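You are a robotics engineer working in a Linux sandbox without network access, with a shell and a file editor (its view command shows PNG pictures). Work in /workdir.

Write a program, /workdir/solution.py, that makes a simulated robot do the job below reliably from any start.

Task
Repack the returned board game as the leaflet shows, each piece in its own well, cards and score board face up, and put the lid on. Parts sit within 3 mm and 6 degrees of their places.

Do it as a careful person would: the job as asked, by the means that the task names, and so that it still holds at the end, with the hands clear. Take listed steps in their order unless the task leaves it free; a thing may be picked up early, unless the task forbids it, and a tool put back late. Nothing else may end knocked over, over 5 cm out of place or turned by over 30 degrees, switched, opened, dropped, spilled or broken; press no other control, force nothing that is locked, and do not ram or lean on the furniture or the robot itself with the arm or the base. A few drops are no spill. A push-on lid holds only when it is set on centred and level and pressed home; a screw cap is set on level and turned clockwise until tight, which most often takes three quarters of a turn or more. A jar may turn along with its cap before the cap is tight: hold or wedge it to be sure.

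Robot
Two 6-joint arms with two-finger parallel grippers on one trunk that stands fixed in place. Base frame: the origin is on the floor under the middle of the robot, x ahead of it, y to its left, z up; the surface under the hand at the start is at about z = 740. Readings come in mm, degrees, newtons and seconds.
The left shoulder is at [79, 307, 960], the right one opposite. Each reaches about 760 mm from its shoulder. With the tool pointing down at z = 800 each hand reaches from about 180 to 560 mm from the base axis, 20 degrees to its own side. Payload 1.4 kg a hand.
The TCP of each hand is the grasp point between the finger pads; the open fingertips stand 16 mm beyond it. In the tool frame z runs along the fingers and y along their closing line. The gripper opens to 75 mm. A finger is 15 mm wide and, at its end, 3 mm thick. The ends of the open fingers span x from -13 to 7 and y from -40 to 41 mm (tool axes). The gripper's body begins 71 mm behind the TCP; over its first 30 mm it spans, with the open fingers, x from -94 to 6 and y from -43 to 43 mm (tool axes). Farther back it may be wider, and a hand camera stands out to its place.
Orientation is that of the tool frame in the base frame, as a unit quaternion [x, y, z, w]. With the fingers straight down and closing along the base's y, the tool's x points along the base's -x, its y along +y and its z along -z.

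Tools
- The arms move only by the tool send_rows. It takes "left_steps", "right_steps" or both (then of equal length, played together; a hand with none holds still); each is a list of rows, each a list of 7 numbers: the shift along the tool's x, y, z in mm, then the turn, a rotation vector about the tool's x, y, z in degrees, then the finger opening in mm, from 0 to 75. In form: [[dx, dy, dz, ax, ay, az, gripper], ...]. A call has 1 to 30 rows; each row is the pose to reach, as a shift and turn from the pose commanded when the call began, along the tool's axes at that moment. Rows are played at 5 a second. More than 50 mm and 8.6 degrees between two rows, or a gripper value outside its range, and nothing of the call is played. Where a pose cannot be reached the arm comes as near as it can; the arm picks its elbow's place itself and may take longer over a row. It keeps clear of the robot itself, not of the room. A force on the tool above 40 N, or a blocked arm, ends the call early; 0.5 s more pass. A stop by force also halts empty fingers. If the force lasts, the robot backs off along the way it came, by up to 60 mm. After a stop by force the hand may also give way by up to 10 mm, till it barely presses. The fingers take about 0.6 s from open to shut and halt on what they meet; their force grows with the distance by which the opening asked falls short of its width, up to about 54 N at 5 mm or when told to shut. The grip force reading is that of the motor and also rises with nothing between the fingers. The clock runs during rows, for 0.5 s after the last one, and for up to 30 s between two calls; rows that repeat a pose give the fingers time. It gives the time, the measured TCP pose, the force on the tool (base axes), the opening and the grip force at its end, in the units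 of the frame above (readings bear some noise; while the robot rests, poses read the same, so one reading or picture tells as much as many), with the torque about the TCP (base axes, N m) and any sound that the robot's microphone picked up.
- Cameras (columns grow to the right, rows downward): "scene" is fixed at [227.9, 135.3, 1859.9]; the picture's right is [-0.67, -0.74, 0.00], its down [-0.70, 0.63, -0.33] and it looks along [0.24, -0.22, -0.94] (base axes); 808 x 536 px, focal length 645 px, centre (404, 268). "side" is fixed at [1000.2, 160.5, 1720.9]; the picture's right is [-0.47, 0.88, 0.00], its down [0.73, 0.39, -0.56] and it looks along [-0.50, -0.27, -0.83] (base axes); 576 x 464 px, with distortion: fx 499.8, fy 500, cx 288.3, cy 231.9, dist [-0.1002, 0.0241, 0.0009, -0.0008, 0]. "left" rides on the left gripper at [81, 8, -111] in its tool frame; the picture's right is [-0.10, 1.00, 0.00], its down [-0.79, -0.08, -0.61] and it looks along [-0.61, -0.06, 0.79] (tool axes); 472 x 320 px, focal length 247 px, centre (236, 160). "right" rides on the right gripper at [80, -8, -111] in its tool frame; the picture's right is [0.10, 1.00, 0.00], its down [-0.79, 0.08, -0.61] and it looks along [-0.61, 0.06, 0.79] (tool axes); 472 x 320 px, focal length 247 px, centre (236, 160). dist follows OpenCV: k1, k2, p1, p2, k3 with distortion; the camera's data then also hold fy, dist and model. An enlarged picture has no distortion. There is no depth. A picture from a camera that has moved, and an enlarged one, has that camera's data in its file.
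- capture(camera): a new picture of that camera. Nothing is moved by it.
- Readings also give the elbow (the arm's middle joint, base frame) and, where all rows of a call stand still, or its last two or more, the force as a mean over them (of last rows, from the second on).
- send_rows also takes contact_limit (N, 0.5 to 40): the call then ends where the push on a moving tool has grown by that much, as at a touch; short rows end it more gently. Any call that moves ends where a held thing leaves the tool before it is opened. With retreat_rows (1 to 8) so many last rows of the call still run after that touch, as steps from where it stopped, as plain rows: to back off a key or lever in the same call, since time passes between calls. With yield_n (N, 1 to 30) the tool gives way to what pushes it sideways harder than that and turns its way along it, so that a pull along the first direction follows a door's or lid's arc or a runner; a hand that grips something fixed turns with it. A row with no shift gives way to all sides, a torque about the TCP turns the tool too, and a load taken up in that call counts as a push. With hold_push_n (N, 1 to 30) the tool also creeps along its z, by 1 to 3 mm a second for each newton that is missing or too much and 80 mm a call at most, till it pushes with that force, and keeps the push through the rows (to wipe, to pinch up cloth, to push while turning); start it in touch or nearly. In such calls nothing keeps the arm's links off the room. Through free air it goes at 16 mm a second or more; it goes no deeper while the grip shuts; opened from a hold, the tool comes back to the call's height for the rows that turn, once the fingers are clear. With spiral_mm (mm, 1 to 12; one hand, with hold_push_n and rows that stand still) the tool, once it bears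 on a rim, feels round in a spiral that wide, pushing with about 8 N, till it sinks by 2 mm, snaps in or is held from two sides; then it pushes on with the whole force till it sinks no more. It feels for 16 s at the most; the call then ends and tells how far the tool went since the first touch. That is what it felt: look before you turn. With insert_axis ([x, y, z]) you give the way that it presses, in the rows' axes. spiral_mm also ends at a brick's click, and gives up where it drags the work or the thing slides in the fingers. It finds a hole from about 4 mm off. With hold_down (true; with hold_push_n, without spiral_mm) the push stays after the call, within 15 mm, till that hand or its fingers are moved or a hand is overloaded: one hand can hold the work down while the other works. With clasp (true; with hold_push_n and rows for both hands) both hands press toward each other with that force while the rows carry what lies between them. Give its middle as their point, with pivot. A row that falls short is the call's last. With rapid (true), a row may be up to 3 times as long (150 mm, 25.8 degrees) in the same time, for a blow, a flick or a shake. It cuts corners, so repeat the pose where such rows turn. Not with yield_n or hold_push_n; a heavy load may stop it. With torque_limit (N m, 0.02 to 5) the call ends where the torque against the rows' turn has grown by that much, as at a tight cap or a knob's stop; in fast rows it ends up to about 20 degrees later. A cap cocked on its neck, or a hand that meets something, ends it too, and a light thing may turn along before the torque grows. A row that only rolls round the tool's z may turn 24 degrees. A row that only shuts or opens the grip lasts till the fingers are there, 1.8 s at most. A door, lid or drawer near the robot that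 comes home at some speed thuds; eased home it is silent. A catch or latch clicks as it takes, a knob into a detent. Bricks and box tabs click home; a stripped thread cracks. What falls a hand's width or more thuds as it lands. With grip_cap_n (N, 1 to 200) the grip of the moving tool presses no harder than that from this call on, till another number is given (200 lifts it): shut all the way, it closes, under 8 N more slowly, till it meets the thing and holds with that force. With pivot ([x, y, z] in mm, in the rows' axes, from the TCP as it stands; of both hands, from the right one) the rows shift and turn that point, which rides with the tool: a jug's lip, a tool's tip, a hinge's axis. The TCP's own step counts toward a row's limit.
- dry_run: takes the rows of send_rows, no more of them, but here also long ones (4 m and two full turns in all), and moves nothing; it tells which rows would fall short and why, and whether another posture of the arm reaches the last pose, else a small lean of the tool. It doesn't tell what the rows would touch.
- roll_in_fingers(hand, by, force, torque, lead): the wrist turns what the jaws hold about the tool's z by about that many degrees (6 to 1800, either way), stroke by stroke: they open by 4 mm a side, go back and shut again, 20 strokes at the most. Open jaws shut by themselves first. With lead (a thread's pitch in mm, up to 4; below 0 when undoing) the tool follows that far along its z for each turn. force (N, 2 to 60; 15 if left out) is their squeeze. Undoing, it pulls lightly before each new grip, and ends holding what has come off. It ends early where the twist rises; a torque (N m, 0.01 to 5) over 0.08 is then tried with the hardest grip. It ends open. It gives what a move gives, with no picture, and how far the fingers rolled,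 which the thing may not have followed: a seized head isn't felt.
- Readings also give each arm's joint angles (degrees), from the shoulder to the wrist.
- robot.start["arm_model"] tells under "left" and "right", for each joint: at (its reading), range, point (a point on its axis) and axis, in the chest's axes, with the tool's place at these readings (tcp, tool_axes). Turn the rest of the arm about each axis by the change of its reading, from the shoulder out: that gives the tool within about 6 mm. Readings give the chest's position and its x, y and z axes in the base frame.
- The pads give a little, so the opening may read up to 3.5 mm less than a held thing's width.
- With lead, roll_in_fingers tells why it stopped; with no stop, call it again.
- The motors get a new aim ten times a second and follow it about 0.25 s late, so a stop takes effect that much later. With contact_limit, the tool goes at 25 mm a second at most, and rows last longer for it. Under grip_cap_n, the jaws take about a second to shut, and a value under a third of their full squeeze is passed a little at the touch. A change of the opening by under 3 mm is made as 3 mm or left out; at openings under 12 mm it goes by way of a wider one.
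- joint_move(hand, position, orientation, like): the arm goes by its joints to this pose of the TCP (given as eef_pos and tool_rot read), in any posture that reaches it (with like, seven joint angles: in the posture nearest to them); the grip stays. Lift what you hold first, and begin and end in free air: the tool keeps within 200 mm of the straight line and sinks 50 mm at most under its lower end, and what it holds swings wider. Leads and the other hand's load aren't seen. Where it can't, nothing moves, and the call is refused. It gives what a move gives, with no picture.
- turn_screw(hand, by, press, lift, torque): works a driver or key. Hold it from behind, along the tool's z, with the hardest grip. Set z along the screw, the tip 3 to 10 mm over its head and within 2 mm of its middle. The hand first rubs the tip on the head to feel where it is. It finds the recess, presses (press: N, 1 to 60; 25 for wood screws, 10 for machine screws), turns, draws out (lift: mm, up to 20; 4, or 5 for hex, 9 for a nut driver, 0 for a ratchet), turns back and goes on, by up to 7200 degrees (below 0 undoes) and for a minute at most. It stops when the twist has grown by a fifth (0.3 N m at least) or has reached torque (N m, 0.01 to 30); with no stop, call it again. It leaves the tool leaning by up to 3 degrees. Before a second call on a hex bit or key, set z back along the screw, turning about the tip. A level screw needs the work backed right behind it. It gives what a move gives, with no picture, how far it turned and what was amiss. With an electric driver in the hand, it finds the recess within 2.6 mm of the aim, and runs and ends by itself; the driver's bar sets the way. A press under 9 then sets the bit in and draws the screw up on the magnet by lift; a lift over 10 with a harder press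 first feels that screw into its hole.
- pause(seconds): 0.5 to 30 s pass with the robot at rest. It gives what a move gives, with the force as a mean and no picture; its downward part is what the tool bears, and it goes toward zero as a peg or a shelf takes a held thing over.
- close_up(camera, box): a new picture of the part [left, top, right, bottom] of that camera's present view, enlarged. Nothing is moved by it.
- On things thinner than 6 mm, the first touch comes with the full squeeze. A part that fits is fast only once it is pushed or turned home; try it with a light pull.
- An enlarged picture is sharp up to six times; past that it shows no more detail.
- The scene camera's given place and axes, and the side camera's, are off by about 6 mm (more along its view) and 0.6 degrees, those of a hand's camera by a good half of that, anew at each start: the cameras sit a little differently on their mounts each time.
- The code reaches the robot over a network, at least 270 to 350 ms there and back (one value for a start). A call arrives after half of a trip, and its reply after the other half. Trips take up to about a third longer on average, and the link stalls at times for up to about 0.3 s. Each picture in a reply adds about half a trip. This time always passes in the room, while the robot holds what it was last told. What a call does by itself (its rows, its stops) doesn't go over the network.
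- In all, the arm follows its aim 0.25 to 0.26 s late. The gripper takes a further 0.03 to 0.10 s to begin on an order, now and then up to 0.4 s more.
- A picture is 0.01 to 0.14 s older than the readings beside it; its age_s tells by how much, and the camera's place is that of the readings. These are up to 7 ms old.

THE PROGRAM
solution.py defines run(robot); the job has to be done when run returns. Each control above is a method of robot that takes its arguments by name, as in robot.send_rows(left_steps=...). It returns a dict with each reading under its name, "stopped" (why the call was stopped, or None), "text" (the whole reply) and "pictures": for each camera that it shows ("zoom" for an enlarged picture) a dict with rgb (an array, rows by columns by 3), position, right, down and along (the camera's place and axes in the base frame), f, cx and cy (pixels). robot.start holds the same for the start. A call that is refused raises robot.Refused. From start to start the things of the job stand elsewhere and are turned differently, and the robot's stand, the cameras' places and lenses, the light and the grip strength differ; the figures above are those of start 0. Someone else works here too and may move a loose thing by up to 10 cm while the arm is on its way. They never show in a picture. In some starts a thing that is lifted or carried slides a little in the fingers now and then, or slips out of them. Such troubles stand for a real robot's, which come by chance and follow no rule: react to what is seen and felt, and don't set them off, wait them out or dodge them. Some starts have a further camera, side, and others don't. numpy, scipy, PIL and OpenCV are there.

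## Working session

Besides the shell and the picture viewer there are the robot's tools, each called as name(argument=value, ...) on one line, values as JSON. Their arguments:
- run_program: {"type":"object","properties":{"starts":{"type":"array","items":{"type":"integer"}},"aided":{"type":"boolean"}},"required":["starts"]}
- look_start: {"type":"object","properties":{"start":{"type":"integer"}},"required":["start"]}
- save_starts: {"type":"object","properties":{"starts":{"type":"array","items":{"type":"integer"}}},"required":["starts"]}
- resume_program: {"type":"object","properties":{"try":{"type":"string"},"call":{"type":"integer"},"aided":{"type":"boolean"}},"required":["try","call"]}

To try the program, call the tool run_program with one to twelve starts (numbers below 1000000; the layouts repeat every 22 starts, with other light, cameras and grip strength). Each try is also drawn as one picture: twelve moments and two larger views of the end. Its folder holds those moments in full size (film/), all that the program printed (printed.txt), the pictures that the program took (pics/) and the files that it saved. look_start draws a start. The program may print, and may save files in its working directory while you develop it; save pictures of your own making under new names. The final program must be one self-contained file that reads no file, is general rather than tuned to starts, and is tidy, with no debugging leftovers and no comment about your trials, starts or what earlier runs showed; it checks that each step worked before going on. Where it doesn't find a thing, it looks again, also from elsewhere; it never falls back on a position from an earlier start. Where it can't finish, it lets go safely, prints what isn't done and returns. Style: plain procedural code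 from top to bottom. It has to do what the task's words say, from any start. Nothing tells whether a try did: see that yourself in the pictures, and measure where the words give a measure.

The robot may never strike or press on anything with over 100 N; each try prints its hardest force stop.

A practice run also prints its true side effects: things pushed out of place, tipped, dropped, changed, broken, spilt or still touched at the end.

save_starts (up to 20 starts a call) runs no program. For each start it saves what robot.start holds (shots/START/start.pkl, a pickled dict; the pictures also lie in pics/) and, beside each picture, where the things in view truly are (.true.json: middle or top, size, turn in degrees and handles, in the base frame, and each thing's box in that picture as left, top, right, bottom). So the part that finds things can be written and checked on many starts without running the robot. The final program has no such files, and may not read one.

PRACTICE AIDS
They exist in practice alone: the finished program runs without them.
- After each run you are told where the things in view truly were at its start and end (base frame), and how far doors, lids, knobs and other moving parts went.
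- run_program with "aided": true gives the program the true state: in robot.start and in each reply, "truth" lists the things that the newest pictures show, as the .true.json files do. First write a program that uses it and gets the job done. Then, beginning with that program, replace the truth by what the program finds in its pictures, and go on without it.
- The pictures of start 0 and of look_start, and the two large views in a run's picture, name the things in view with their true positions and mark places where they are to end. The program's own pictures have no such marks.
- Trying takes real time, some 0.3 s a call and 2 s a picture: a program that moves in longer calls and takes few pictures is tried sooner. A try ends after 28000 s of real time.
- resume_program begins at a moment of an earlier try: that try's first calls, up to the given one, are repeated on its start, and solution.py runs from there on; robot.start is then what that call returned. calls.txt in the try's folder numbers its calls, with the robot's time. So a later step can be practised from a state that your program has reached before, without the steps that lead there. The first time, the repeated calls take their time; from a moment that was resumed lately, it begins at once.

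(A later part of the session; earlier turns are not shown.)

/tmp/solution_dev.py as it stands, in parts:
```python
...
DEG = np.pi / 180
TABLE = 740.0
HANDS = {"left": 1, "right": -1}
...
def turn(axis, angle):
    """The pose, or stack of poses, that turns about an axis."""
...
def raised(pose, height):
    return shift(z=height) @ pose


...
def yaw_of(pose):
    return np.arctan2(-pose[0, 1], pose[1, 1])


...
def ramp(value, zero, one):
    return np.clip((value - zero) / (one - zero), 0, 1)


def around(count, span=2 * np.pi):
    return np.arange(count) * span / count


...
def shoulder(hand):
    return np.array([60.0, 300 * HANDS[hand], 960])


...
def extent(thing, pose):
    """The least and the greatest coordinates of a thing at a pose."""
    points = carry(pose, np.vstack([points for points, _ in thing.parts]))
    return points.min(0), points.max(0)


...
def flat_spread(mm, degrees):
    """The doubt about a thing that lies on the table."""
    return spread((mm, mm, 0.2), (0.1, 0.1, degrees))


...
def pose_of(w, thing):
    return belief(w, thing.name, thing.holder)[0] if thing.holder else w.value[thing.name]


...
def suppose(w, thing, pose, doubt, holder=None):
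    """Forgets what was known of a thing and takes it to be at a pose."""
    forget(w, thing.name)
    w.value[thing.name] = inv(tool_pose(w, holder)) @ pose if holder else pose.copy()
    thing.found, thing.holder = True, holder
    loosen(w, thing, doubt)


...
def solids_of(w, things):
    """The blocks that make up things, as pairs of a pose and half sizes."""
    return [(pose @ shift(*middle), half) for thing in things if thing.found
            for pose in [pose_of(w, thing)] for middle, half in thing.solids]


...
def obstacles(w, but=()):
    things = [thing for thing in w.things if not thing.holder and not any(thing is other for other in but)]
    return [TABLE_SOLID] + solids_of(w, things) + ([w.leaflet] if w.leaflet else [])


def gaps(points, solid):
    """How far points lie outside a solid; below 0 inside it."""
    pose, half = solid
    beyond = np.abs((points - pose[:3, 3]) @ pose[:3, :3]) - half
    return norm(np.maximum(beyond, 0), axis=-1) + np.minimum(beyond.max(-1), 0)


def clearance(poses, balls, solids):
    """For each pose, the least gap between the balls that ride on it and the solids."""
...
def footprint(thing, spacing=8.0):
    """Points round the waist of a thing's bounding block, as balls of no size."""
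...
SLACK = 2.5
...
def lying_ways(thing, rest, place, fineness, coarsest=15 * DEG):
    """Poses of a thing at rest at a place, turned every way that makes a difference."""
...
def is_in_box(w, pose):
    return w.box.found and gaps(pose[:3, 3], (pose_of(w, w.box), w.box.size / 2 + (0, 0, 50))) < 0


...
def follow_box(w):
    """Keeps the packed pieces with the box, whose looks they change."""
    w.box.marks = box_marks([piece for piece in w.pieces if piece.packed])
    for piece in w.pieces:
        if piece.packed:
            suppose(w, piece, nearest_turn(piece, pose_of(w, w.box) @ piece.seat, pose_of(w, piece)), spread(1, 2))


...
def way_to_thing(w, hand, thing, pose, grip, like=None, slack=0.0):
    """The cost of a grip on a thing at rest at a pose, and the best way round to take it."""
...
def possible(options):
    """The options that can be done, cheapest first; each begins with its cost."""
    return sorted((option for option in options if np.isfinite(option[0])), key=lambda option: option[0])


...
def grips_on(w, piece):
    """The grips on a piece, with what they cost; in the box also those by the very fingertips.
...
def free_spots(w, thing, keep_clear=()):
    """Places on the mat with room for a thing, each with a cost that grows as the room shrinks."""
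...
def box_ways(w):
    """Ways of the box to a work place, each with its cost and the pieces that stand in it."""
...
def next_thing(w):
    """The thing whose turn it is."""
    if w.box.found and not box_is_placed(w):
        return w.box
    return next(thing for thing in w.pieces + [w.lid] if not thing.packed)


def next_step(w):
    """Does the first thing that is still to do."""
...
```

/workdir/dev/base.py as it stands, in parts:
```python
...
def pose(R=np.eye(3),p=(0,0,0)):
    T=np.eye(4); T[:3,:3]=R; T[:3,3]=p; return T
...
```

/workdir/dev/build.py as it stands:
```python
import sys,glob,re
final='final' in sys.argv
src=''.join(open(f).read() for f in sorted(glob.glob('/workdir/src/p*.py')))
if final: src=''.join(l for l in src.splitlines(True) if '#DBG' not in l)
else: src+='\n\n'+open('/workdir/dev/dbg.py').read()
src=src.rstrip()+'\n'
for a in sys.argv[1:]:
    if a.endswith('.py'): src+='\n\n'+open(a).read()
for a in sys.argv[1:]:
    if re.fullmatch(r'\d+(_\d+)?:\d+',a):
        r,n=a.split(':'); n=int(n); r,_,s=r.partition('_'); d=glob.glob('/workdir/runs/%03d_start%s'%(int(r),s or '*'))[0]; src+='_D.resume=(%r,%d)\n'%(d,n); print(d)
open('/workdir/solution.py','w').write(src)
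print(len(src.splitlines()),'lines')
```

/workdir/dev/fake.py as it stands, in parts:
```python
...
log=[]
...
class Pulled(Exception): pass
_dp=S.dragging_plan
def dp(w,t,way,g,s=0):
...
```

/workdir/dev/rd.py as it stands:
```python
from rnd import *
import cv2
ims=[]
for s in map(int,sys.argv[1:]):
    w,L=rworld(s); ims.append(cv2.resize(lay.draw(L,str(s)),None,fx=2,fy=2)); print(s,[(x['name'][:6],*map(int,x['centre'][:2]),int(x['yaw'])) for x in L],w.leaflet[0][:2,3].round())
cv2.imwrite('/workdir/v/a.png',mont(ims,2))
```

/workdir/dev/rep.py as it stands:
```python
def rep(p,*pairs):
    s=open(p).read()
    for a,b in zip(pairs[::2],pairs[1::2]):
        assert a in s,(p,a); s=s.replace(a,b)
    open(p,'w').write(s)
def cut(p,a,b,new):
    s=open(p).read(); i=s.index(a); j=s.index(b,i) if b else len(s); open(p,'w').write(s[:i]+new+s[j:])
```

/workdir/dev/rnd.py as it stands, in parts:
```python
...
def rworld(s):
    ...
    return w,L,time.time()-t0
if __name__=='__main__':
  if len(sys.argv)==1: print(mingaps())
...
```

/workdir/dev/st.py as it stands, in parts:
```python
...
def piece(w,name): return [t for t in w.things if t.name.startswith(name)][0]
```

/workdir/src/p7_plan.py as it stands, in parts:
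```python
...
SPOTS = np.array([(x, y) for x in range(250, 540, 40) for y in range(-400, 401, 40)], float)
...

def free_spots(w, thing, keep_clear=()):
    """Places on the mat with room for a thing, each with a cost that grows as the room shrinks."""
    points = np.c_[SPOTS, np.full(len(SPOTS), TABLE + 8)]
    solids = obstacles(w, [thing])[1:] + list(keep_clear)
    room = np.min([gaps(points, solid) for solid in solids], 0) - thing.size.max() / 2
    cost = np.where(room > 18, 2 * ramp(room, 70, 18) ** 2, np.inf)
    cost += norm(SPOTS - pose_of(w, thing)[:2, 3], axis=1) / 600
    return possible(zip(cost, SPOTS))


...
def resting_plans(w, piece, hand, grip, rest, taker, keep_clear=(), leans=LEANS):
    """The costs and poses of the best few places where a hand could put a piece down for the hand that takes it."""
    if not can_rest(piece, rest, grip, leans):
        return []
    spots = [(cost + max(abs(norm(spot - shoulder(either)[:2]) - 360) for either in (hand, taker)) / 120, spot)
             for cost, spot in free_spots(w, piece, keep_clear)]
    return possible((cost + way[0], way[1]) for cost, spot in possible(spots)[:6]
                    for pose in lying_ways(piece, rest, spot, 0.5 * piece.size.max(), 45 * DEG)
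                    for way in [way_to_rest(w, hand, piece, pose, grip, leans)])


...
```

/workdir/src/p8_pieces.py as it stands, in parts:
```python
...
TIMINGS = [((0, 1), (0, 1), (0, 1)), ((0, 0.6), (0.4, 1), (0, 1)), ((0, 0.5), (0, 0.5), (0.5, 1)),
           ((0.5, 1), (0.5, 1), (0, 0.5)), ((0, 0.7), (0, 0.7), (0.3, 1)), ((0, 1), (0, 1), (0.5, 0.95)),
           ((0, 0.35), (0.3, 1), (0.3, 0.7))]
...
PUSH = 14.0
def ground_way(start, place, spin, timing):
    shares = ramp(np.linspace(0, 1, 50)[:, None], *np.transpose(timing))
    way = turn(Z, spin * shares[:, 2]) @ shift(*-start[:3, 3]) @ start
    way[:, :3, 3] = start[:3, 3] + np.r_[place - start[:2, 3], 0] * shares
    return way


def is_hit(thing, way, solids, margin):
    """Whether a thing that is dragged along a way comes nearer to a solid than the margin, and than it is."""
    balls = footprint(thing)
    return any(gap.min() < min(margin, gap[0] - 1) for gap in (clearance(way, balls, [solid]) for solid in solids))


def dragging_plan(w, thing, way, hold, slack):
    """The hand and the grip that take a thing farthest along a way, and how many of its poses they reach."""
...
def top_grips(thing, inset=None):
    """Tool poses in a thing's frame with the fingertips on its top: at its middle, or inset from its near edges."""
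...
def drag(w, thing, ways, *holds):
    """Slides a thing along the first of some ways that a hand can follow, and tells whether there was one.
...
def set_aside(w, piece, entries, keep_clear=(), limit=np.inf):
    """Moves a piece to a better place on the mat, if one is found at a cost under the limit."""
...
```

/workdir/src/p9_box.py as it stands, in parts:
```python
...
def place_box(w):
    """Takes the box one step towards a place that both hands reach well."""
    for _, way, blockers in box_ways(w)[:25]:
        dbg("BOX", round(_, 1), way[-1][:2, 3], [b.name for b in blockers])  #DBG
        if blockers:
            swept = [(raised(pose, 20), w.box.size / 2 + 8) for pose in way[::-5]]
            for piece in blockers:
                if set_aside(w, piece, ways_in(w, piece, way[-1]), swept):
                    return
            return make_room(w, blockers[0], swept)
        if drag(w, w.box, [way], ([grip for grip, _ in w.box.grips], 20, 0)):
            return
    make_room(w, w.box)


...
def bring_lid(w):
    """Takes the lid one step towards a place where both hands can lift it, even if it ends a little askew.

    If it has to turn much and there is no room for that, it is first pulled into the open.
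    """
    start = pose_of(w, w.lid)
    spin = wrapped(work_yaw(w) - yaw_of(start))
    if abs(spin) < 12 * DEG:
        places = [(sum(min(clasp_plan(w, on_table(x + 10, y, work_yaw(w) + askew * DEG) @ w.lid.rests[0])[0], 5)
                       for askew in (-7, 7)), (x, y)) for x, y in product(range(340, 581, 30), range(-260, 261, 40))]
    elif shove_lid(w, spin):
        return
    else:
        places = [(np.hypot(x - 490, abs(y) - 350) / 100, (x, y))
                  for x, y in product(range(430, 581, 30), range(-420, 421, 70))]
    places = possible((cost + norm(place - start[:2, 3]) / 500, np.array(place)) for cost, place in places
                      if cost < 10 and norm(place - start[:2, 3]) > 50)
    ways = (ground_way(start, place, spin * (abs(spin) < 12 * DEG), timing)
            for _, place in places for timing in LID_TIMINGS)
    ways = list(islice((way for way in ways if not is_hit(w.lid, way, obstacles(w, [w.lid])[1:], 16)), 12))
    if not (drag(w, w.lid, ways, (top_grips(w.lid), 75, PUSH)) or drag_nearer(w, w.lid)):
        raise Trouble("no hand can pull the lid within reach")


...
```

```bash
cd /workdir && grep -v '#DBG' src/p5_motion.py
```

```text
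# ---------------------------------------------------------------- keeping clear

TABLE_SOLID = (shift(500, 0, TABLE - 100), np.array([2000.0, 2000, 100]))


def obstacles(w, but=()):
    things = [thing for thing in w.things if not thing.holder and not any(thing is other for other in but)]
    return [TABLE_SOLID] + solids_of(w, things) + ([w.leaflet] if w.leaflet else [])


def gaps(points, solid):
    """How far points lie outside a solid; below 0 inside it."""
    pose, half = solid
    beyond = np.abs((points - pose[:3, 3]) @ pose[:3, :3]) - half
    return norm(np.maximum(beyond, 0), axis=-1) + np.minimum(beyond.max(-1), 0)


def clearance(poses, balls, solids):
    """For each pose, the least gap between the balls that ride on it and the solids."""
    points = carry(poses, balls[:, :3])
    middle = points.reshape(-1, 3).mean(0)
    size = norm(points - middle, axis=-1).max() + 100
    least = np.full(points.shape[:-2], 50.0)
    for solid in solids:
        if gaps(middle, solid) < size:
            least = np.minimum(least, (gaps(points, solid) - balls[:, 3]).min(-1))
    return least


def footprint(thing, spacing=8.0):
    """Points round the waist of a thing's bounding block, as balls of no size."""
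    half, level = thing.size / 2, 10.0 if thing.name == "box" else 0.0
    xs, ys, zs = (np.linspace(-h, h, int(2 * h / spacing) + 2) for h in half)
    if thing.size[2] > thing.size[0]:
        return np.array([(x, y, z, 0) for x in xs[[0, -1]] for y in ys[[0, -1]] for z in zs])
    return np.array([(x, y, level, 0) for x in xs for y in ys if x in xs[[0, -1]] or y in ys[[0, -1]]])


def held_by(w, hand):
    return next((piece for piece in w.pieces if piece.holder == hand), None)


def carried_balls(w, hand):
    """The hand and what it holds."""
    balls, piece = hand_points(w.arms[hand].width), held_by(w, hand)
    if piece:
        corners = np.vstack([footprint(piece, 20)[:, :3], block(*piece.size)])
        balls = np.vstack([balls, np.c_[carry(w.value[piece.name], corners), np.zeros(len(corners))]])
    return balls


# ---------------------------------------------------------------- moving

SLACK = 2.5
FRICTION = np.array([0.08, 0.36, 0.2, 0.42, 0.45, 0.45]) * DEG
DROOP = np.array([0, -0.05, -0.06, 0.03, 0, 0]) * DEG


def true_joints(w, hand, tool):
    return joints_for(hand, shift(*shoulder(hand)) @ inv(w.value[hand + " base"]) @ tool)


def strain(w, hand, tools, slack=0.0):
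    """How awkward tool poses are for the arm: 0 if easy, inf if out of its reach."""
    joints = true_joints(w, hand, tools) - w.value[hand + " offset"]
    margin = np.nan_to_num(np.minimum(joints - JOINT_LOW, JOINT_HIGH - joints), nan=-1) / DEG
    room, spare = stand_gap(hand, tools), np.nan_to_num(spare_reach(joints))
    cost = (ramp(margin, EASY_MARGIN, 4) ** 2).sum(-1) + ramp(room, 35, 15) ** 2 + 2 * ramp(spare, 40, 10) ** 2
    cost += 4 * ramp(spare, 11, 0)
    return np.where((margin.min(-1) > 4 - slack) & (room > 15 - slack) & (spare > 11 - 3.5 * slack), cost, np.inf)


def joints_to_command(w, hand, tool):
    """The joint angles to ask for, so that the tool truly comes to a pose."""
    joints = true_joints(w, hand, tool)
    if not np.isfinite(joints).all():
        raise Trouble("a pose is out of the %s hand's reach" % hand)
    return joints - joint_error(w, hand, joints)


def note_reply(w, reply, at_rest=False):
    for hand, arm in w.arms.items():
        arm.resting_at = reply[hand + "_eef_pos"] if at_rest else None
        joints = joints_for(hand, read_pose(reply, hand))
        note_joints(w, hand, joints if np.isfinite(joints).all() else arm.joints)
        arm.width = reply[hand + "_gripper_width"]


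def row_for(arm, pose):
    return (as_step(inv(arm.command) @ pose) / spread(1, 1)).tolist() + [arm.opening]


def play(w, paths, **options):
    """Leads one hand, or both together, through lists of joint angles."""
    if not all(((JOINT_LOW < path) & (path < JOINT_HIGH)).all() for path in map(np.array, paths.values())):
        raise Trouble("a way leads out of reach")
    for first in range(0, len(next(iter(paths.values()))), 30):
        ways = {hand: [tool_at(hand, joints) for joints in path[first:first + 30]] for hand, path in paths.items()}
        rows = {hand + "_steps": [row_for(w.arms[hand], pose) for pose in way] for hand, way in ways.items()}
        try:
            reply = w.robot.send_rows(**rows, **options)
        except w.robot.Refused as refusal:
            raise Trouble("a move was refused: %s" % refusal)
        note_reply(w, reply, all(len(way) > 1 and np.allclose(way[-2], way[-1]) for way in ways.values()))
        reason = reply["stopped"] or next((key for key in reply if "out of reach" in key), None)
        # A call that ends early leaves both hands commanded to where they are.
        for hand in HANDS if reason else ways:
            w.arms[hand].command, w.arms[hand].parked = read_pose(reply, hand) if reason else ways[hand][-1], False
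        if reason:
            raise Trouble("a move ended early: %s" % reason)


def commanded_joints(w, hand):
    joints = joints_for(hand, w.arms[hand].command)
    return joints if np.isfinite(joints).all() else w.arms[hand].joints


def joint_way(hand, start, end, back=0.0):
    """Joint angles from start to end that ease in and out, with the shoulder drawn back on the way."""
    bow = np.array([0, -back, 0, 0, 0, 0])
    count = 1
    while True:
        share = np.linspace(0, 1, count + 1)[:, None]
        share = 0.5 * share + 0.25 * (1 - np.cos(np.pi * share))
        way = start + (end - start) * share + bow * np.sin(np.pi * share)
        poses = np.array([tool_at(hand, joints) for joints in way])
        steps = np.array([as_step(step) for step in inv(poses[:-1]) @ poses[1:]])
        excess = max(norm(steps[:, :3], axis=1).max() / 45, norm(steps[:, 3:], axis=1).max() / (8.2 * DEG))
        if excess <= 1:
            return list(way[1:]), poses[1:]
        count = max(count + 1, int(count * excess))


def swing(w, hand, joints, hold=2):
    """Goes to joint angles through free air."""
    balls, solids = carried_balls(w, hand), obstacles(w)
    ways = []
    for back in np.array([0, 4, 8, 14, 22, 32]) * DEG:
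        way, poses = joint_way(hand, commanded_joints(w, hand), joints, back)
        poses = np.array([w.arms[hand].command] + list(poses))
        spare = min(gap.min() - min(30, gap[0] - 3, gap[-1] - 3)
                    for gap in (clearance(poses, balls, solids), stand_gap(hand, poses)))
        ways.append((spare - 20 * back, way))
        if spare >= 0:
            break
    else:
        way = max(ways, key=lambda pair: pair[0])[1]
    play(w, {hand: way + way[-1:] * hold})


def travel(w, hand, tool, hold=2):
    swing(w, hand, joints_to_command(w, hand, tool), hold)


def slide(w, hand, tool, mm=15.0, hold=1):
    """Goes in a straight line to a pose."""
    start = commanded_joints(w, hand)
    start = w.value[hand + " base"] @ shift(*-shoulder(hand)) @ tool_at(hand, start + joint_error(w, hand, start))
    way = [joints_to_command(w, hand, pose) for pose in between(start, tool, mm, 5)]
    play(w, {hand: way + way[-1:] * hold})


def lead(w, ways, hold=1, loaded=False):
    """Takes hands from where they truly are through poses, asking each joint for as much more as friction holds back.

    Loaded hands also keep the push that they have.
    """
    paths = {}
    for hand, way in ways.items():
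        arm = w.arms[hand]
        moves = true_joints(w, hand, np.array(way)) - true_joints(w, hand, tool_pose(w, hand))
        going = np.clip((moves - np.vstack([np.zeros((4, 6)), moves])[:len(way)]) / (0.06 * DEG), -1, 1)
        extra = going * FRICTION + (1 - np.abs(going)) * arm.extra * loaded
        path = list((commanded_joints(w, hand) - arm.extra if loaded else arm.joints + DROOP) + moves + extra)
        paths[hand], arm.extra = path + path[-1:] * hold, np.nan_to_num(extra[-1])
    play(w, paths)


def correction(now, goal, degrees):
    """The move that takes one pose to another, less the turns about the base axes that are too small to make."""
    spin = Rotation.from_matrix(goal[:3, :3] @ now[:3, :3].T).as_rotvec()
    spin *= np.abs(spin) > np.asarray(degrees) * DEG
    return as_pose(np.r_[goal[:3, 3], spin]) @ shift(*-now[:3, 3])


def close_in(w, hand, rider, goal, mm, degrees, tries=3, pace=4.0):
    """Steers a frame that rides on the tool to a goal, till the readings put it within mm on each axis."""
    for _ in range(tries):
        tool = tool_pose(w, hand)
        move = correction(tool @ rider, goal, degrees)
        if (np.abs((goal - tool @ rider)[:3, 3]) < mm).all() and np.allclose(move[:3, :3], np.eye(3)):
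            return
        lead(w, {hand: between(tool, move @ tool, pace, 2)})


def set_fingers(w, hand, opening, hold=1, **options):
    w.arms[hand].opening = float(np.clip(opening, 0, 75))
    play(w, {hand: [commanded_joints(w, hand)] * (1 + hold)}, **options)


def rise(w, hand, height=95.0):
    """Lifts the hand until all that it carries is that high above the table, or as far as it reaches."""
    tool, balls = tool_pose(w, hand), carried_balls(w, hand)
    lack = TABLE + height - (carry(tool, balls[:, :3])[:, 2] - balls[:, 3]).min()
    for lift in np.arange(lack, 0, -10):
        for target in (raised(tool, lift), shift(-0.3 * lift, 0, lift) @ tool):
            if np.isfinite(strain(w, hand, target, SLACK)):
                return slide(w, hand, target, 22, 0)


def park(w, hand):
    """Swings an arm out of the way and out of the scene camera's view; what it holds stays over the mat."""
    arm, pose = w.arms[hand], tool_at(hand, w.arms[hand].parking)
    if arm.parked:
        return
    if w.overview:
        rise(w, hand)
        if held_by(w, hand):
            return swing(w, hand, WAITING)
        swing(w, hand, arm.parking, 0)
    try:
        note_reply(w, w.robot.joint_move(hand=hand, position=pose[:3, 3].tolist(),
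                                         orientation=Rotation.from_matrix(pose[:3, :3]).as_quat().tolist()))
        arm.command = pose
    except w.robot.Refused:
        swing(w, hand, arm.parking)
    arm.parked = True


def take_over(w, hand):
    park(w, other_hand(hand))
    rise(w, hand)


def viewpoints(w, hand, point, distances, leans=(0,), margin=35):
    """Tool poses from which the hand's camera sees a point, with their costs."""
    mount, away = w.value[hand], point - shoulder(hand)
    bearings = np.arctan2(away[1], away[0]) + np.arange(-90, 91, 15) * DEG
    tilts = np.array([-25, -12, 0, 12, 25, 38])
    axes = (turn(Z, bearings)[:, None, None] @ turn(Y, -tilts * DEG)[:, None] @ turn(X, np.array(leans) * DEG)
            @ DOWN).reshape(-1, 4, 4)
    tools = np.concatenate([shift(*point) @ axes @ shift(*-carry(mount, [(0, -0.17 * d, d)])[0]) for d in distances])
    cost = strain(w, hand, tools) + (1 + (tools @ mount)[:, 2, 2]) * 2
    tools, cost = tools[np.isfinite(cost)], cost[np.isfinite(cost)]
    if len(tools):
        solids = obstacles(w)
        free = clearance(tools, carried_balls(w, hand)[::3], solids) > margin
        free &= ~blocked((tools @ mount)[:, :3, 3], point, [s for s in solids if gaps(point, s) > 1])
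        tools, cost = tools[free], cost[free]
    return tools, cost


def go_and_see(w, hand, point, distances, like=None):
    """Takes the hand's camera to where it sees a point, if possible in a posture like a given one."""
    tools, cost = viewpoints(w, hand, point, distances)
    if not len(tools):
        return False
    like = w.arms[hand].joints if like is None else true_joints(w, hand, like)
    rise(w, hand, 60)
    travel(w, hand, tools[np.argmin(cost + norm(true_joints(w, hand, tools) - like, axis=1))], 3)
    return True
```

```bash
sleep 578; cat /tmp/r2.txt /tmp/r3.txt | wc -l
```

```text
130
```

```bash
sleep 578; cat /tmp/r2.txt /tmp/r3.txt | wc -l
```

```text
204
```

```bash
sleep 570; cat /tmp/r2.txt /tmp/r3.txt | wc -l; grep -h "FAIL\|TROUBLE" /tmp/r2.txt /tmp/r3.txt | sed 's/\(\[TROUBLE[^]]*\] \)\1*/\1/g' | cut -c1-600
```

```text
263
242 FAIL 15s 23 DRAG-box-r50 ora:l+0 pur:r+20 tub:r+54> tub:r-10 tim:l+54>^ tim:l+10 fir:r+49> fir:r+0 sec:l+32> sec:l+0 gre:l+0 [TROUBLE no hand can grip the red pawn] [TROUBLE no hand can grip the red pawn]
250 OK 20s 25 fir:l+10> sec:l+0> DRAG-box-l50 ora:l+32> ora:l+0 pur:l+0 tub:l+20 tim:l+58>^ tim:l+10 fir:l+0 sec:l+0 [TROUBLE no hand can grip the green pawn] gre:r+0 red:l+0 blu:r+0 yel:l+42> yel:l+0 sco:r+0 DRAG-lid-r50(520,-60,-89) LID 0.2 [22, 12]
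618 FAIL 68s 11 sec:r+42> red:l+0> [TROUBLE no hand can grip the score board] [TROUBLE no hand can grip the score board]
629 OK 10s 26 DRAG-box-l50 ora:l-10 pur:l+20 tub:l+20 tim:l-36>^ tim:l+10 fir:l-10 sec:l-10 gre:l-10 red:l+0 blu:l+49> blu:l+0 yel:l+32> yel:l+0 [TROUBLE no hand can grip the score board] sco:l+10 DRAG-lid-r50(490,-350,-69) DRAG-shove-r50(474,-253,-92) DRAG-lid-r50(490,-60,-90) LID 0.5 [12, 12]
```

```bash
cd /workdir/dev && python rd.py 242 618 250 629
```

```text
242 [('lid', 647, -464, -65), ('box', 447, -35, 117), ('score ', 374, -323, 60), ('orange', 395, 168, -172), ('purple', 601, -155, 115), ('tub', 687, -61, 125), ('timer', 610, 63, -26), ('first ', 696, -123, -80), ('second', 601, 198, 38), ('green ', 485, 321, 16), ('red pa', 232, 79, -70), ('blue p', 644, 290, 47), ('yellow', 502, 173, -120)] [892. -99.]
618 [('lid', 591, -241, -83), ('box', 366, -205, 90), ('score ', 451, -38, -174), ('orange', 483, 417, -156), ('purple', 274, 341, -92), ('tub', 664, 244, 22), ('timer', 671, 463, 110), ('first ', 564, 256, 110), ('second', 608, -48, -77), ('green ', 645, 112, -163), ('red pa', 428, 119, -106), ('blue p', 367, 187, 134), ('yellow', 262, 140, 36)] [866.  48.]
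250 [('lid', 585, -367, -92), ('box', 536, -19, 12), ('score ', 327, -290, -87), ('orange', 642, 253, 10), ('purple', 545, 414, 92), ('tub', 387, 227, -115), ('timer', 686, 109, 163), ('first ', 395, 67, -77), ('second', 361, 15, 122), ('green ', 224, 73, -23), ('red pa', 551, 283, -40), ('blue p', 415, -233, 7), ('yellow', 684, 160, -74)] [ 893. -102.]
629 [('lid', 661, -361, -69), ('box', 416, 87, -39), ('score ', 320, -117, 0), ('orange', 546, 482, 92), ('purple', 569, 231, -9), ('tub', 494, 357, -51), ('timer', 462, 275, -83), ('first ', 422, 403, -42), ('second', 462, 193, -120), ('green ', 333, 416, -89), ('red pa', 555, 314, 119), ('blue p', 686, 305, 104), ('yellow', 590, 52, 91)] [871.  80.]
```

View /workdir/v/a.png

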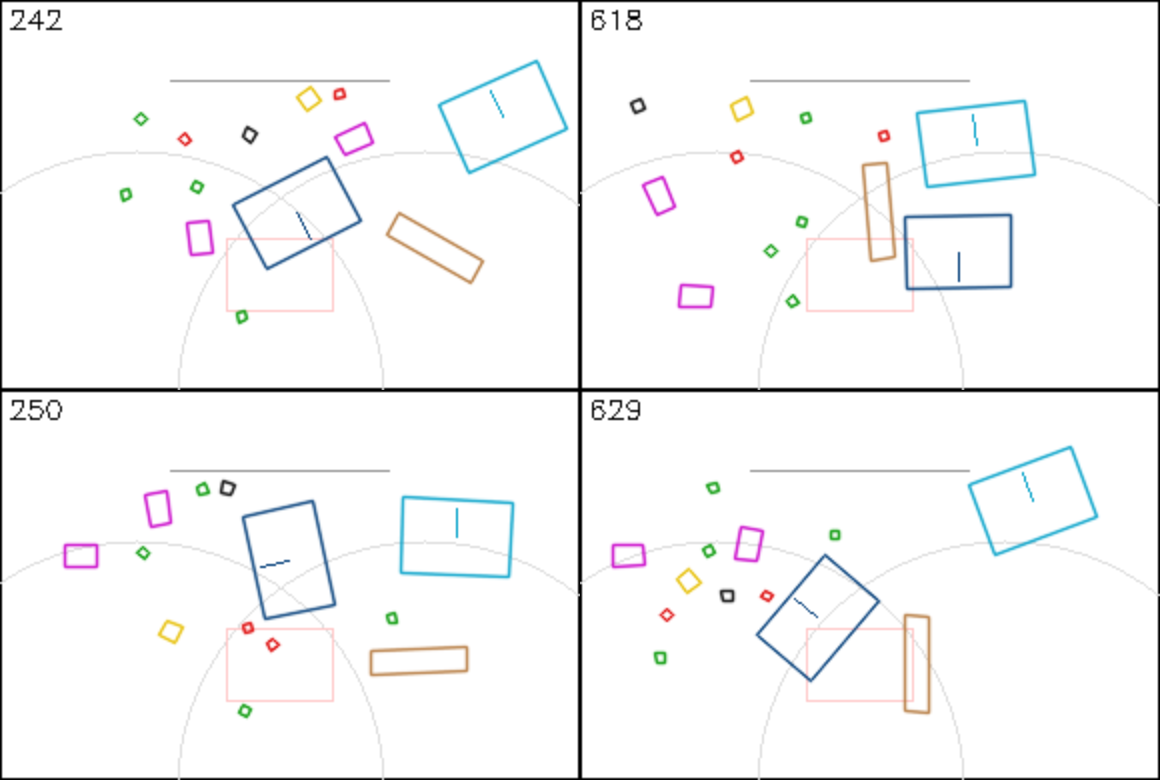

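```bash
cd /workdir && grep -n "def make_room" -A14 src/p8_pieces.py; grep -n "def drag_nearer" -B3 src/p8_pieces.py; grep -n "def solids_of" -A6 src/*.py; grep -n "def is_in_box" -A6 src/*.py; grep -n "doubted" src/*.py; cat dev/rep.py; grep -n "def drag(" -A22 src/p8_pieces.py
```

```text
449:def make_room(w, piece, keep_clear=()):
450-    """Moves the nearest neighbour away from a piece that cannot be gripped."""
451-    place = pose_of(w, piece)[:3, 3]
452-    others = possible((gaps(place, solids_of(w, [other])[0]), other) for other in w.pieces
453-                      if other is not piece and not other.packed)
454-    for distance, other in others:
455-        if distance < 190 and set_aside(w, other, [], list(keep_clear) + [(shift(*place), np.full(3, 190.0))]):
456-            return
457-    piece.found, piece.doubted = False, piece in w.pieces
458-    raise Trouble("no hand can grip the %s" % piece.name)
459-
460-
461-def pack(w, piece):
462-    """Takes a piece one step towards its well."""
463-    entries = ways_in(w, piece, pose_of(w, w.box))
251-    return True
252-
253-
254:def drag_nearer(w, thing):
src/p4_sight.py:145:def solids_of(w, things):
src/p4_sight.py-146-    """The blocks that make up things, as pairs of a pose and half sizes."""
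src/p4_sight.py-147-    return [(pose @ shift(*middle), half) for thing in things if thing.found
src/p4_sight.py-148-            for pose in [pose_of(w, thing)] for middle, half in thing.solids]
src/p4_sight.py-149-
src/p4_sight.py-150-
src/p4_sight.py-151-def blocked(points, eye, solids):
src/p6_search.py:50:def is_in_box(w, pose):
src/p6_search.py-51-    return w.box.found and gaps(pose[:3, 3], (pose_of(w, w.box), w.box.size / 2 + (0, 0, 50))) < 0
src/p6_search.py-52-
src/p6_search.py-53-
src/p6_search.py-54-def best_start(w, view, thing, starts, doubt, reach):
src/p6_search.py-55-    """Takes a thing to be at that one of several poses from which most of its edges fit, and gives that fit's share."""
src/p6_search.py-56-    results = []
src/p2_things.py:37:                   die=False, swivel=0.7, found=False, holder=None, packed=False, perched=False, doubted=False,
src/p6_search.py:178:    search(w, w.overview, [thing for thing in loose if not thing.found and not thing.doubted])
src/p6_search.py:191:        piece.doubted = False
src/p8_pieces.py:50:        thing.found, thing.doubted = False, thing in w.pieces and thing.failures > 0
src/p8_pieces.py:138:        thing.doubted = not gone and thing in w.pieces
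src/p8_pieces.py:457:    piece.found, piece.doubted = False, piece in w.pieces
def rep(p,*pairs):
    s=open(p).read()
    for a,b in zip(pairs[::2],pairs[1::2]):
        assert a in s,(p,a); s=s.replace(a,b)
    open(p,'w').write(s)
def cut(p,a,b,new):
    s=open(p).read(); i=s.index(a); j=s.index(b,i) if b else len(s); open(p,'w').write(s[:i]+new+s[j:])
209:def drag(w, thing, ways, *holds):
210-    """Slides a thing along the first of some ways that a hand can follow, and tells whether there was one.
211-
212-    Each hold gives grips, an opening and a push in mm. With a push the fingers bear on the thing, else they pinch it.
213-    """
214-    for slack, hold, way in product((0, SLACK), holds, ways):
215-        plan = dragging_plan(w, thing, way, hold, slack)
216-        if plan:
217-            break
218-    else:
219-        return False
220-    (hand, grip, end), (_, opening, push) = plan, hold
221-    dbg("DRAG", thing.name, hand, end, way[0][:2, 3], way[end - 1][:2, 3], round(yaw_of(way[end - 1]) / DEG), grip[:3, 3], round(yaw_of(grip) / DEG), np.degrees(np.arccos(-grip[2, 2])).round())  #DBG
222-    take_over(w, hand)
223-    w.arms[hand].opening = opening
224-    travel(w, hand, approach(way[0] @ grip, REACH_IN)[-1])
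225-    locate(w, hand, thing)
226-    for distance in (22, 3 * bool(push)):
227-        start = nearest_turn(thing, pose_of(w, thing), way[0])
228-        close_in(w, hand, shift(*PAD), approach(start @ grip, [distance])[0] @ shift(*PAD), 1.8, 2, pace=8)
229-        if distance > 3:
230-            see(w, hand, thing)
231-    thing.found = False
```

```bash
cd /workdir && cat > dev/e.py <<'E'
from rep import *
rep('/workdir/src/p8_pieces.py','''def drag_nearer(w, thing):''','''def hold_on(w, thing):
    """How the box or the lid is dragged: the box pinched by a wall, the lid with the fingertips on its top."""
    return ([grip for grip, _ in thing.grips], 20, 0) if thing is w.box else (top_grips(thing), 75, PUSH)


def drag_away(w, thing, piece):
    """Slides the box or the lid away from a piece that lies close beside it, and tells whether it did."""
    start, options = pose_of(w, thing), []
    others = obstacles(w, [thing] + [other for other in w.pieces if other.packed])[1:]
    for length, bearing in product((45, 25), around(12)):
        way = ground_way(start, start[:2, 3] + length * turn(Z, bearing)[:2, 0], 0, TIMINGS[0])
        before, after = clearance(way[[0, -1]], footprint(thing), solids_of(w, [piece]))
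        if after > before + 15 and extent(thing, way[-1])[0][0] > 212 and not is_hit(thing, way, others, 13):
            options.append((way[-1][0, 3] / 10 - after, way))
    return drag(w, thing, [way for _, way in possible(options)], hold_on(w, thing))


def drag_nearer(w, thing):''',
'''    """Moves the nearest neighbour away from a piece that cannot be gripped."""
''','''    """Moves the nearest neighbour away from a piece that cannot be gripped.

    If that does not help, nor a fresh look, the box or the lid gives way for as long as it takes to move the piece.
    """
''',
'''            return
    piece.found, piece.doubted = False, piece in w.pieces
''','''            return
    if piece in w.pieces and next_thing(w).failures and not is_in_box(w, pose_of(w, piece)):
        for thing in (w.box, w.lid):
            former = solids_of(w, [thing])
            if drag_away(w, thing, piece) and piece.found and set_aside(w, piece, [], list(keep_clear) + former):
                return
    piece.found, piece.doubted = False, piece in w.pieces
''')
rep('/workdir/src/p9_box.py','([grip for grip, _ in w.box.grips], 20, 0)','hold_on(w, w.box)','(top_grips(w.lid), 75, PUSH))','hold_on(w, w.lid))')
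cut('/workdir/dev/fake.py','_dp=S.dragging_plan','if __name__','''def fdrag(w,t,ways,*holds):
    for s,g,way in product((0,SLACK),holds,ways):
        r=S.dragging_plan(w,t,way,g,s)
        if r: suppose(w,t,way[r[2]-1],flat_spread(1,1)); follow_box(w); log.append('DRAG-%s-%s%d%s'%(t.name[:5] if g[1] or g[2] else 'shove',r[0][0],r[2],'s'*bool(s))+('(%d,%d,%d)'%(*way[r[2]-1][:2,3],yaw_of(way[r[2]-1])/DEG) if t in(w.lid,w.box) else '')); return True
    return False
S.pick_up,S.put_down,S.insert,S.lift_lid_on,S.press_lid,S.drag=pick_up,put_down,insert,lift_lid_on,(lambda w:0),fdrag
''')
E
pkill -f rnd.py; python dev/e.py && python dev/build.py && cd dev && cat /tmp/r2.txt /tmp/r3.txt | wc -l;  grep -h "FAIL\|TROUBLE" /tmp/r2.txt /tmp/r3.txt | cut -d' ' -f1-2 | tr '\n' ';'; echo; (for s in 7 618; do python rnd.py $s $((s+1)); done) & (for s in 242 250 629; do python rnd.py $s $((s+1)); done); wait
```

```text
2780 lines
272
242 FAIL;250 OK;618 FAIL;629 OK;
242 OK 19s 31 DRAG-box-r50(340,0,-90) ora:l+0 pur:r+20 tub:r+54> tub:r-10 tim:l+54>^ tim:l+10 fir:r+49> fir:r+0 sec:l+32> sec:l+0 gre:l+0 [TROUBLE no hand can grip the red pawn] DRAG-box-l50(378,22,-90) red:l-10> DRAG-box-l50(310,0,-90) red:l+0 blu:l+32> blu:l+0 yel:l+0 sco:r-10 DRAG-lid-r50(490,-350,-65) DRAG-shove-r50(467,-247,-89) DRAG-lid-r50(490,-60,-89) LID 0.5 [12, 12]
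250 OK 20s 25 fir:l+10> sec:l+0> DRAG-box-l50(340,0,-90) ora:l+32> ora:l+0 pur:l+0 tub:l+20 tim:l+58>^ tim:l+10 fir:l+0 sec:l+0 [TROUBLE no hand can grip the green pawn] gre:r+0 red:l+0 blu:r+0 yel:l+42> yel:l+0 sco:r+0 DRAG-lid-r50(520,-60,-89) LID 0.2 [22, 12]
629 OK 13s 28 DRAG-box-l50(310,40,-90) ora:l-10 pur:l+20 tub:l+20 tim:l-36>^ tim:l+10 fir:l-10 sec:l-10 gre:l-10 red:l+0 blu:l+49> blu:l+0 yel:l+32> yel:l+0 [TROUBLE no hand can grip the score board] DRAG-box-l50(287,78,-90) sco:r+0> sco:r+0> sco:r+10 DRAG-lid-r50(490,-350,-69) DRAG-shove-r50(474,-253,-92) DRAG-lid-r50(460,-20,-90) LID 0.5 [0, 0]
7 FAIL 68s 8 [TROUBLE no hand can grip the score board] DRAG-box-r50(329,-312,115) [TROUBLE no hand can grip the score board] [TROUBLE no hand can grip the score board] [TROUBLE no hand can grip the score board] [TROUBLE no hand can grip the score board] [TROUBLE no hand can grip the score board] [TROUBLE no hand can grip the score board]
618 FAIL 66s 12 sec:r+42> red:l+0> [TROUBLE no hand can grip the score board] DRAG-box-r50(343,-244,90) [TROUBLE no hand can grip the score board] [TROUBLE no hand can grip the score board] [TROUBLE no hand can grip the score board] [TROUBLE no hand can grip the score board] [TROUBLE no hand can grip the score board] [TROUBLE no hand can grip the score board]
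```

```bash
cd /workdir/dev && cat > q.py <<'E'
from rnd import *
for s in (7,618):
    w,L=rworld(s); b=w.pieces[-1]
    for k in range(5):
        try: next_step(w)
        except Trouble as e:
            next_thing(w).failures+=1
            for t in w.things: t.found=True
            if next_thing(w).failures==2: break
    print(s,log); log.clear()
    picks=possible((c+way_to_thing(w,h,b,pose_of(w,b),g)[0],h,g) for h in HANDS for c,g in grips_on(w,b)); print([(round(c,1),h) for c,h,g in picks])
    for c,way,bl in box_ways(w)[:4]:
        swept=[(raised(p,20),w.box.size/2+8) for p in way[::-5]]
        fs=free_spots(w,b,swept); print(round(c,1),way[-1][:2,3],[x.name for x in bl],len(fs),[tuple(p) for _,p in fs[:8]],len(free_spots(w,b)))
E
python q.py; grep -n "def lying_ways" -A8 ../src/*.py
```

```text
7 ['DRAG-box-r50(329,-312,115)']
[(np.float64(0.0), 'right'), (np.float64(0.0), 'right'), (np.float64(0.0), 'right'), (np.float64(0.0), 'right'), (np.float64(0.0), 'right'), (np.float64(0.0), 'right'), (np.float64(0.1), 'right'), (np.float64(0.1), 'right'), (np.float64(0.1), 'right'), (np.float64(0.4), 'right')]
4.8 [310. -40.] ['score board'] 10 [(np.float64(330.0), np.float64(400.0)), (np.float64(290.0), np.float64(400.0)), (np.float64(250.0), np.float64(400.0)), (np.float64(370.0), np.float64(400.0)), (np.float64(250.0), np.float64(360.0)), (np.float64(330.0), np.float64(360.0)), (np.float64(290.0), np.float64(360.0)), (np.float64(370.0), np.float64(360.0))] 24
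4.9 [310. -40.] ['score board'] 10 [(np.float64(330.0), np.float64(400.0)), (np.float64(290.0), np.float64(400.0)), (np.float64(250.0), np.float64(400.0)), (np.float64(370.0), np.float64(400.0)), (np.float64(250.0), np.float64(360.0)), (np.float64(330.0), np.float64(360.0)), (np.float64(290.0), np.float64(360.0)), (np.float64(370.0), np.float64(360.0))] 24
5.0 [310. -40.] ['score board'] 10 [(np.float64(330.0), np.float64(400.0)), (np.float64(290.0), np.float64(400.0)), (np.float64(250.0), np.float64(400.0)), (np.float64(370.0), np.float64(400.0)), (np.float64(250.0), np.float64(360.0)), (np.float64(330.0), np.float64(360.0)), (np.float64(290.0), np.float64(360.0)), (np.float64(370.0), np.float64(360.0))] 24
5.1 [310. -40.] ['score board'] 11 [(np.float64(330.0), np.float64(400.0)), (np.float64(290.0), np.float64(400.0)), (np.float64(250.0), np.float64(400.0)), (np.float64(370.0), np.float64(400.0)), (np.float64(250.0), np.float64(360.0)), (np.float64(330.0), np.float64(360.0)), (np.float64(290.0), np.float64(360.0)), (np.float64(530.0), np.float64(-120.0))] 24
618 ['sec:r+42', '>', 'red:l+0', '>', 'DRAG-box-r50(343,-244,90)']
[(np.float64(0.0), 'right'), (np.float64(0.1), 'left'), (np.float64(0.1), 'right'), (np.float64(1.7), 'right')]
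4.6 [310.   0.] ['score board'] 0 [] 16
4.6 [310.   0.] ['score board'] 0 [] 16
4.7 [310.   0.] ['score board'] 0 [] 16
4.7 [310.   0.] ['score board'] 2 [(np.float64(530.0), np.float64(0.0)), (np.float64(530.0), np.float64(40.0))] 16
../src/p6_search.py:10:def lying_ways(thing, rest, place, fineness, coarsest=15 * DEG):
../src/p6_search.py-11-    """Poses of a thing at rest at a place, turned every way that makes a difference."""
../src/p6_search.py-12-    upright = abs(rest[2, 2]) > 0.99
../src/p6_search.py-13-    if upright and thing.round:
../src/p6_search.py-14-        return on_table(*place[:2]) @ rest[None]
../src/p6_search.py-15-    span = 2 * np.pi / (len(thing.turns) if upright else len(thing.turns) // len(EVERY_WAY))
../src/p6_search.py-16-    step = min(fineness / thing.size.max(), coarsest)
../src/p6_search.py-17-    return on_table(*place[:2]) @ turn(Z, around(int(span / step), span)) @ rest
../src/p6_search.py-18-
```

```bash
cd /workdir && grep -n "free_spots" src/*.py && cat > dev/e.py <<'E'
from rep import *
rep('/workdir/src/p7_plan.py','''def free_spots(w, thing, keep_clear=()):
    """Places on the mat with room for a thing, each with a cost that grows as the room shrinks."""
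    points = np.c_[SPOTS, np.full(len(SPOTS), TABLE + 8)]
    solids = obstacles(w, [thing])[1:] + list(keep_clear)
    room = np.min([gaps(points, solid) for solid in solids], 0) - thing.size.max() / 2
    cost = np.where(room > 18, 2 * ramp(room, 70, 18) ** 2, np.inf)
''','''def free_spots(w, thing, solids):
    """Places on the mat where solids leave room for a thing's width, each with a cost that grows as the room shrinks."""
    points = np.c_[SPOTS, np.full(len(SPOTS), TABLE + 8)]
    gap = np.min([gaps(points, solid) for solid in solids], 0)
    room = gap - thing.size.max() / 2
    cost = np.where(gap > thing.size[1] / 2 + 25, 2 * ramp(room, 70, 18) ** 2 + ramp(room, 18, -62) * 8, np.inf)
''','''    spots = [(cost + max(abs(norm(spot - shoulder(either)[:2]) - 360) for either in (hand, taker)) / 120, spot)
             for cost, spot in free_spots(w, piece, keep_clear)]
''','''    solids, balls = obstacles(w, [piece])[1:] + list(keep_clear), footprint(piece)
    spots = [(cost + max(abs(norm(spot - shoulder(either)[:2]) - 360) for either in (hand, taker)) / 120, spot)
             for cost, spot in free_spots(w, piece, solids)]
''','''                    for pose in lying_ways(piece, rest, spot, 0.5 * piece.size.max(), 45 * DEG)
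''','''                    for pose in lying_ways(piece, rest, spot, 0.5 * piece.size.max(), 45 * DEG)
                    if clearance(pose[None], balls, solids)[0] > 12
''')
E
python dev/e.py && python dev/build.py && cd dev; (for s in 7 242; do python rnd.py $s $((s+1)); done) & (for s in 618 629; do python rnd.py $s $((s+1)); done); wait
```

```text
src/p7_plan.py:136:def free_spots(w, thing, keep_clear=()):
src/p7_plan.py:156:             for cost, spot in free_spots(w, piece, keep_clear)]
2782 lines
618 OK 21s 24 sco:l+20> DRAG-box-r50(310,0,-90) ora:l+0 pur:l+0 tub:l+42> tub:r-10 tim:l+54>^ tim:l+10 fir:l-10 sec:r+42> sec:r-10 gre:l+42> gre:l-10 red:l+0 blu:l+0 yel:l+0 sco:l-10 DRAG-lid-r50(490,-60,-89) LID 0.5 [12, 12]
629 OK 14s 28 DRAG-box-l50(310,40,-90) ora:l-10 pur:l+20 tub:l+20 tim:l-36>^ tim:l+10 fir:l-10 sec:l-10 gre:l-10 red:l+0 blu:l+49> blu:l+0 yel:l+32> yel:l+0 [TROUBLE no hand can grip the score board] DRAG-box-l50(287,78,-90) sco:r+0> sco:r+0> sco:r+10 DRAG-lid-r50(490,-350,-69) DRAG-shove-r50(474,-253,-92) DRAG-lid-r50(460,-20,-90) LID 0.5 [0, 0]
7 FAIL 72s 8 [TROUBLE no hand can grip the score board] DRAG-box-r50(329,-312,115) [TROUBLE no hand can grip the score board] [TROUBLE no hand can grip the score board] [TROUBLE no hand can grip the score board] [TROUBLE no hand can grip the score board] [TROUBLE no hand can grip the score board] [TROUBLE no hand can grip the score board]
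242 OK 19s 31 DRAG-box-r50(340,0,-90) ora:l+0 pur:r+20 tub:r+54> tub:r-10 tim:l+54>^ tim:l+10 fir:r+49> fir:r+0 sec:l+32> sec:l+0 gre:l+0 [TROUBLE no hand can grip the red pawn] DRAG-box-l50(378,22,-90) red:l-10> DRAG-box-l50(310,0,-90) red:l+0 blu:l+32> blu:l+0 yel:l+0 sco:r-10 DRAG-lid-r50(490,-350,-65) DRAG-shove-r50(467,-247,-89) DRAG-lid-r50(490,-60,-89) LID 0.5 [12, 12]
```

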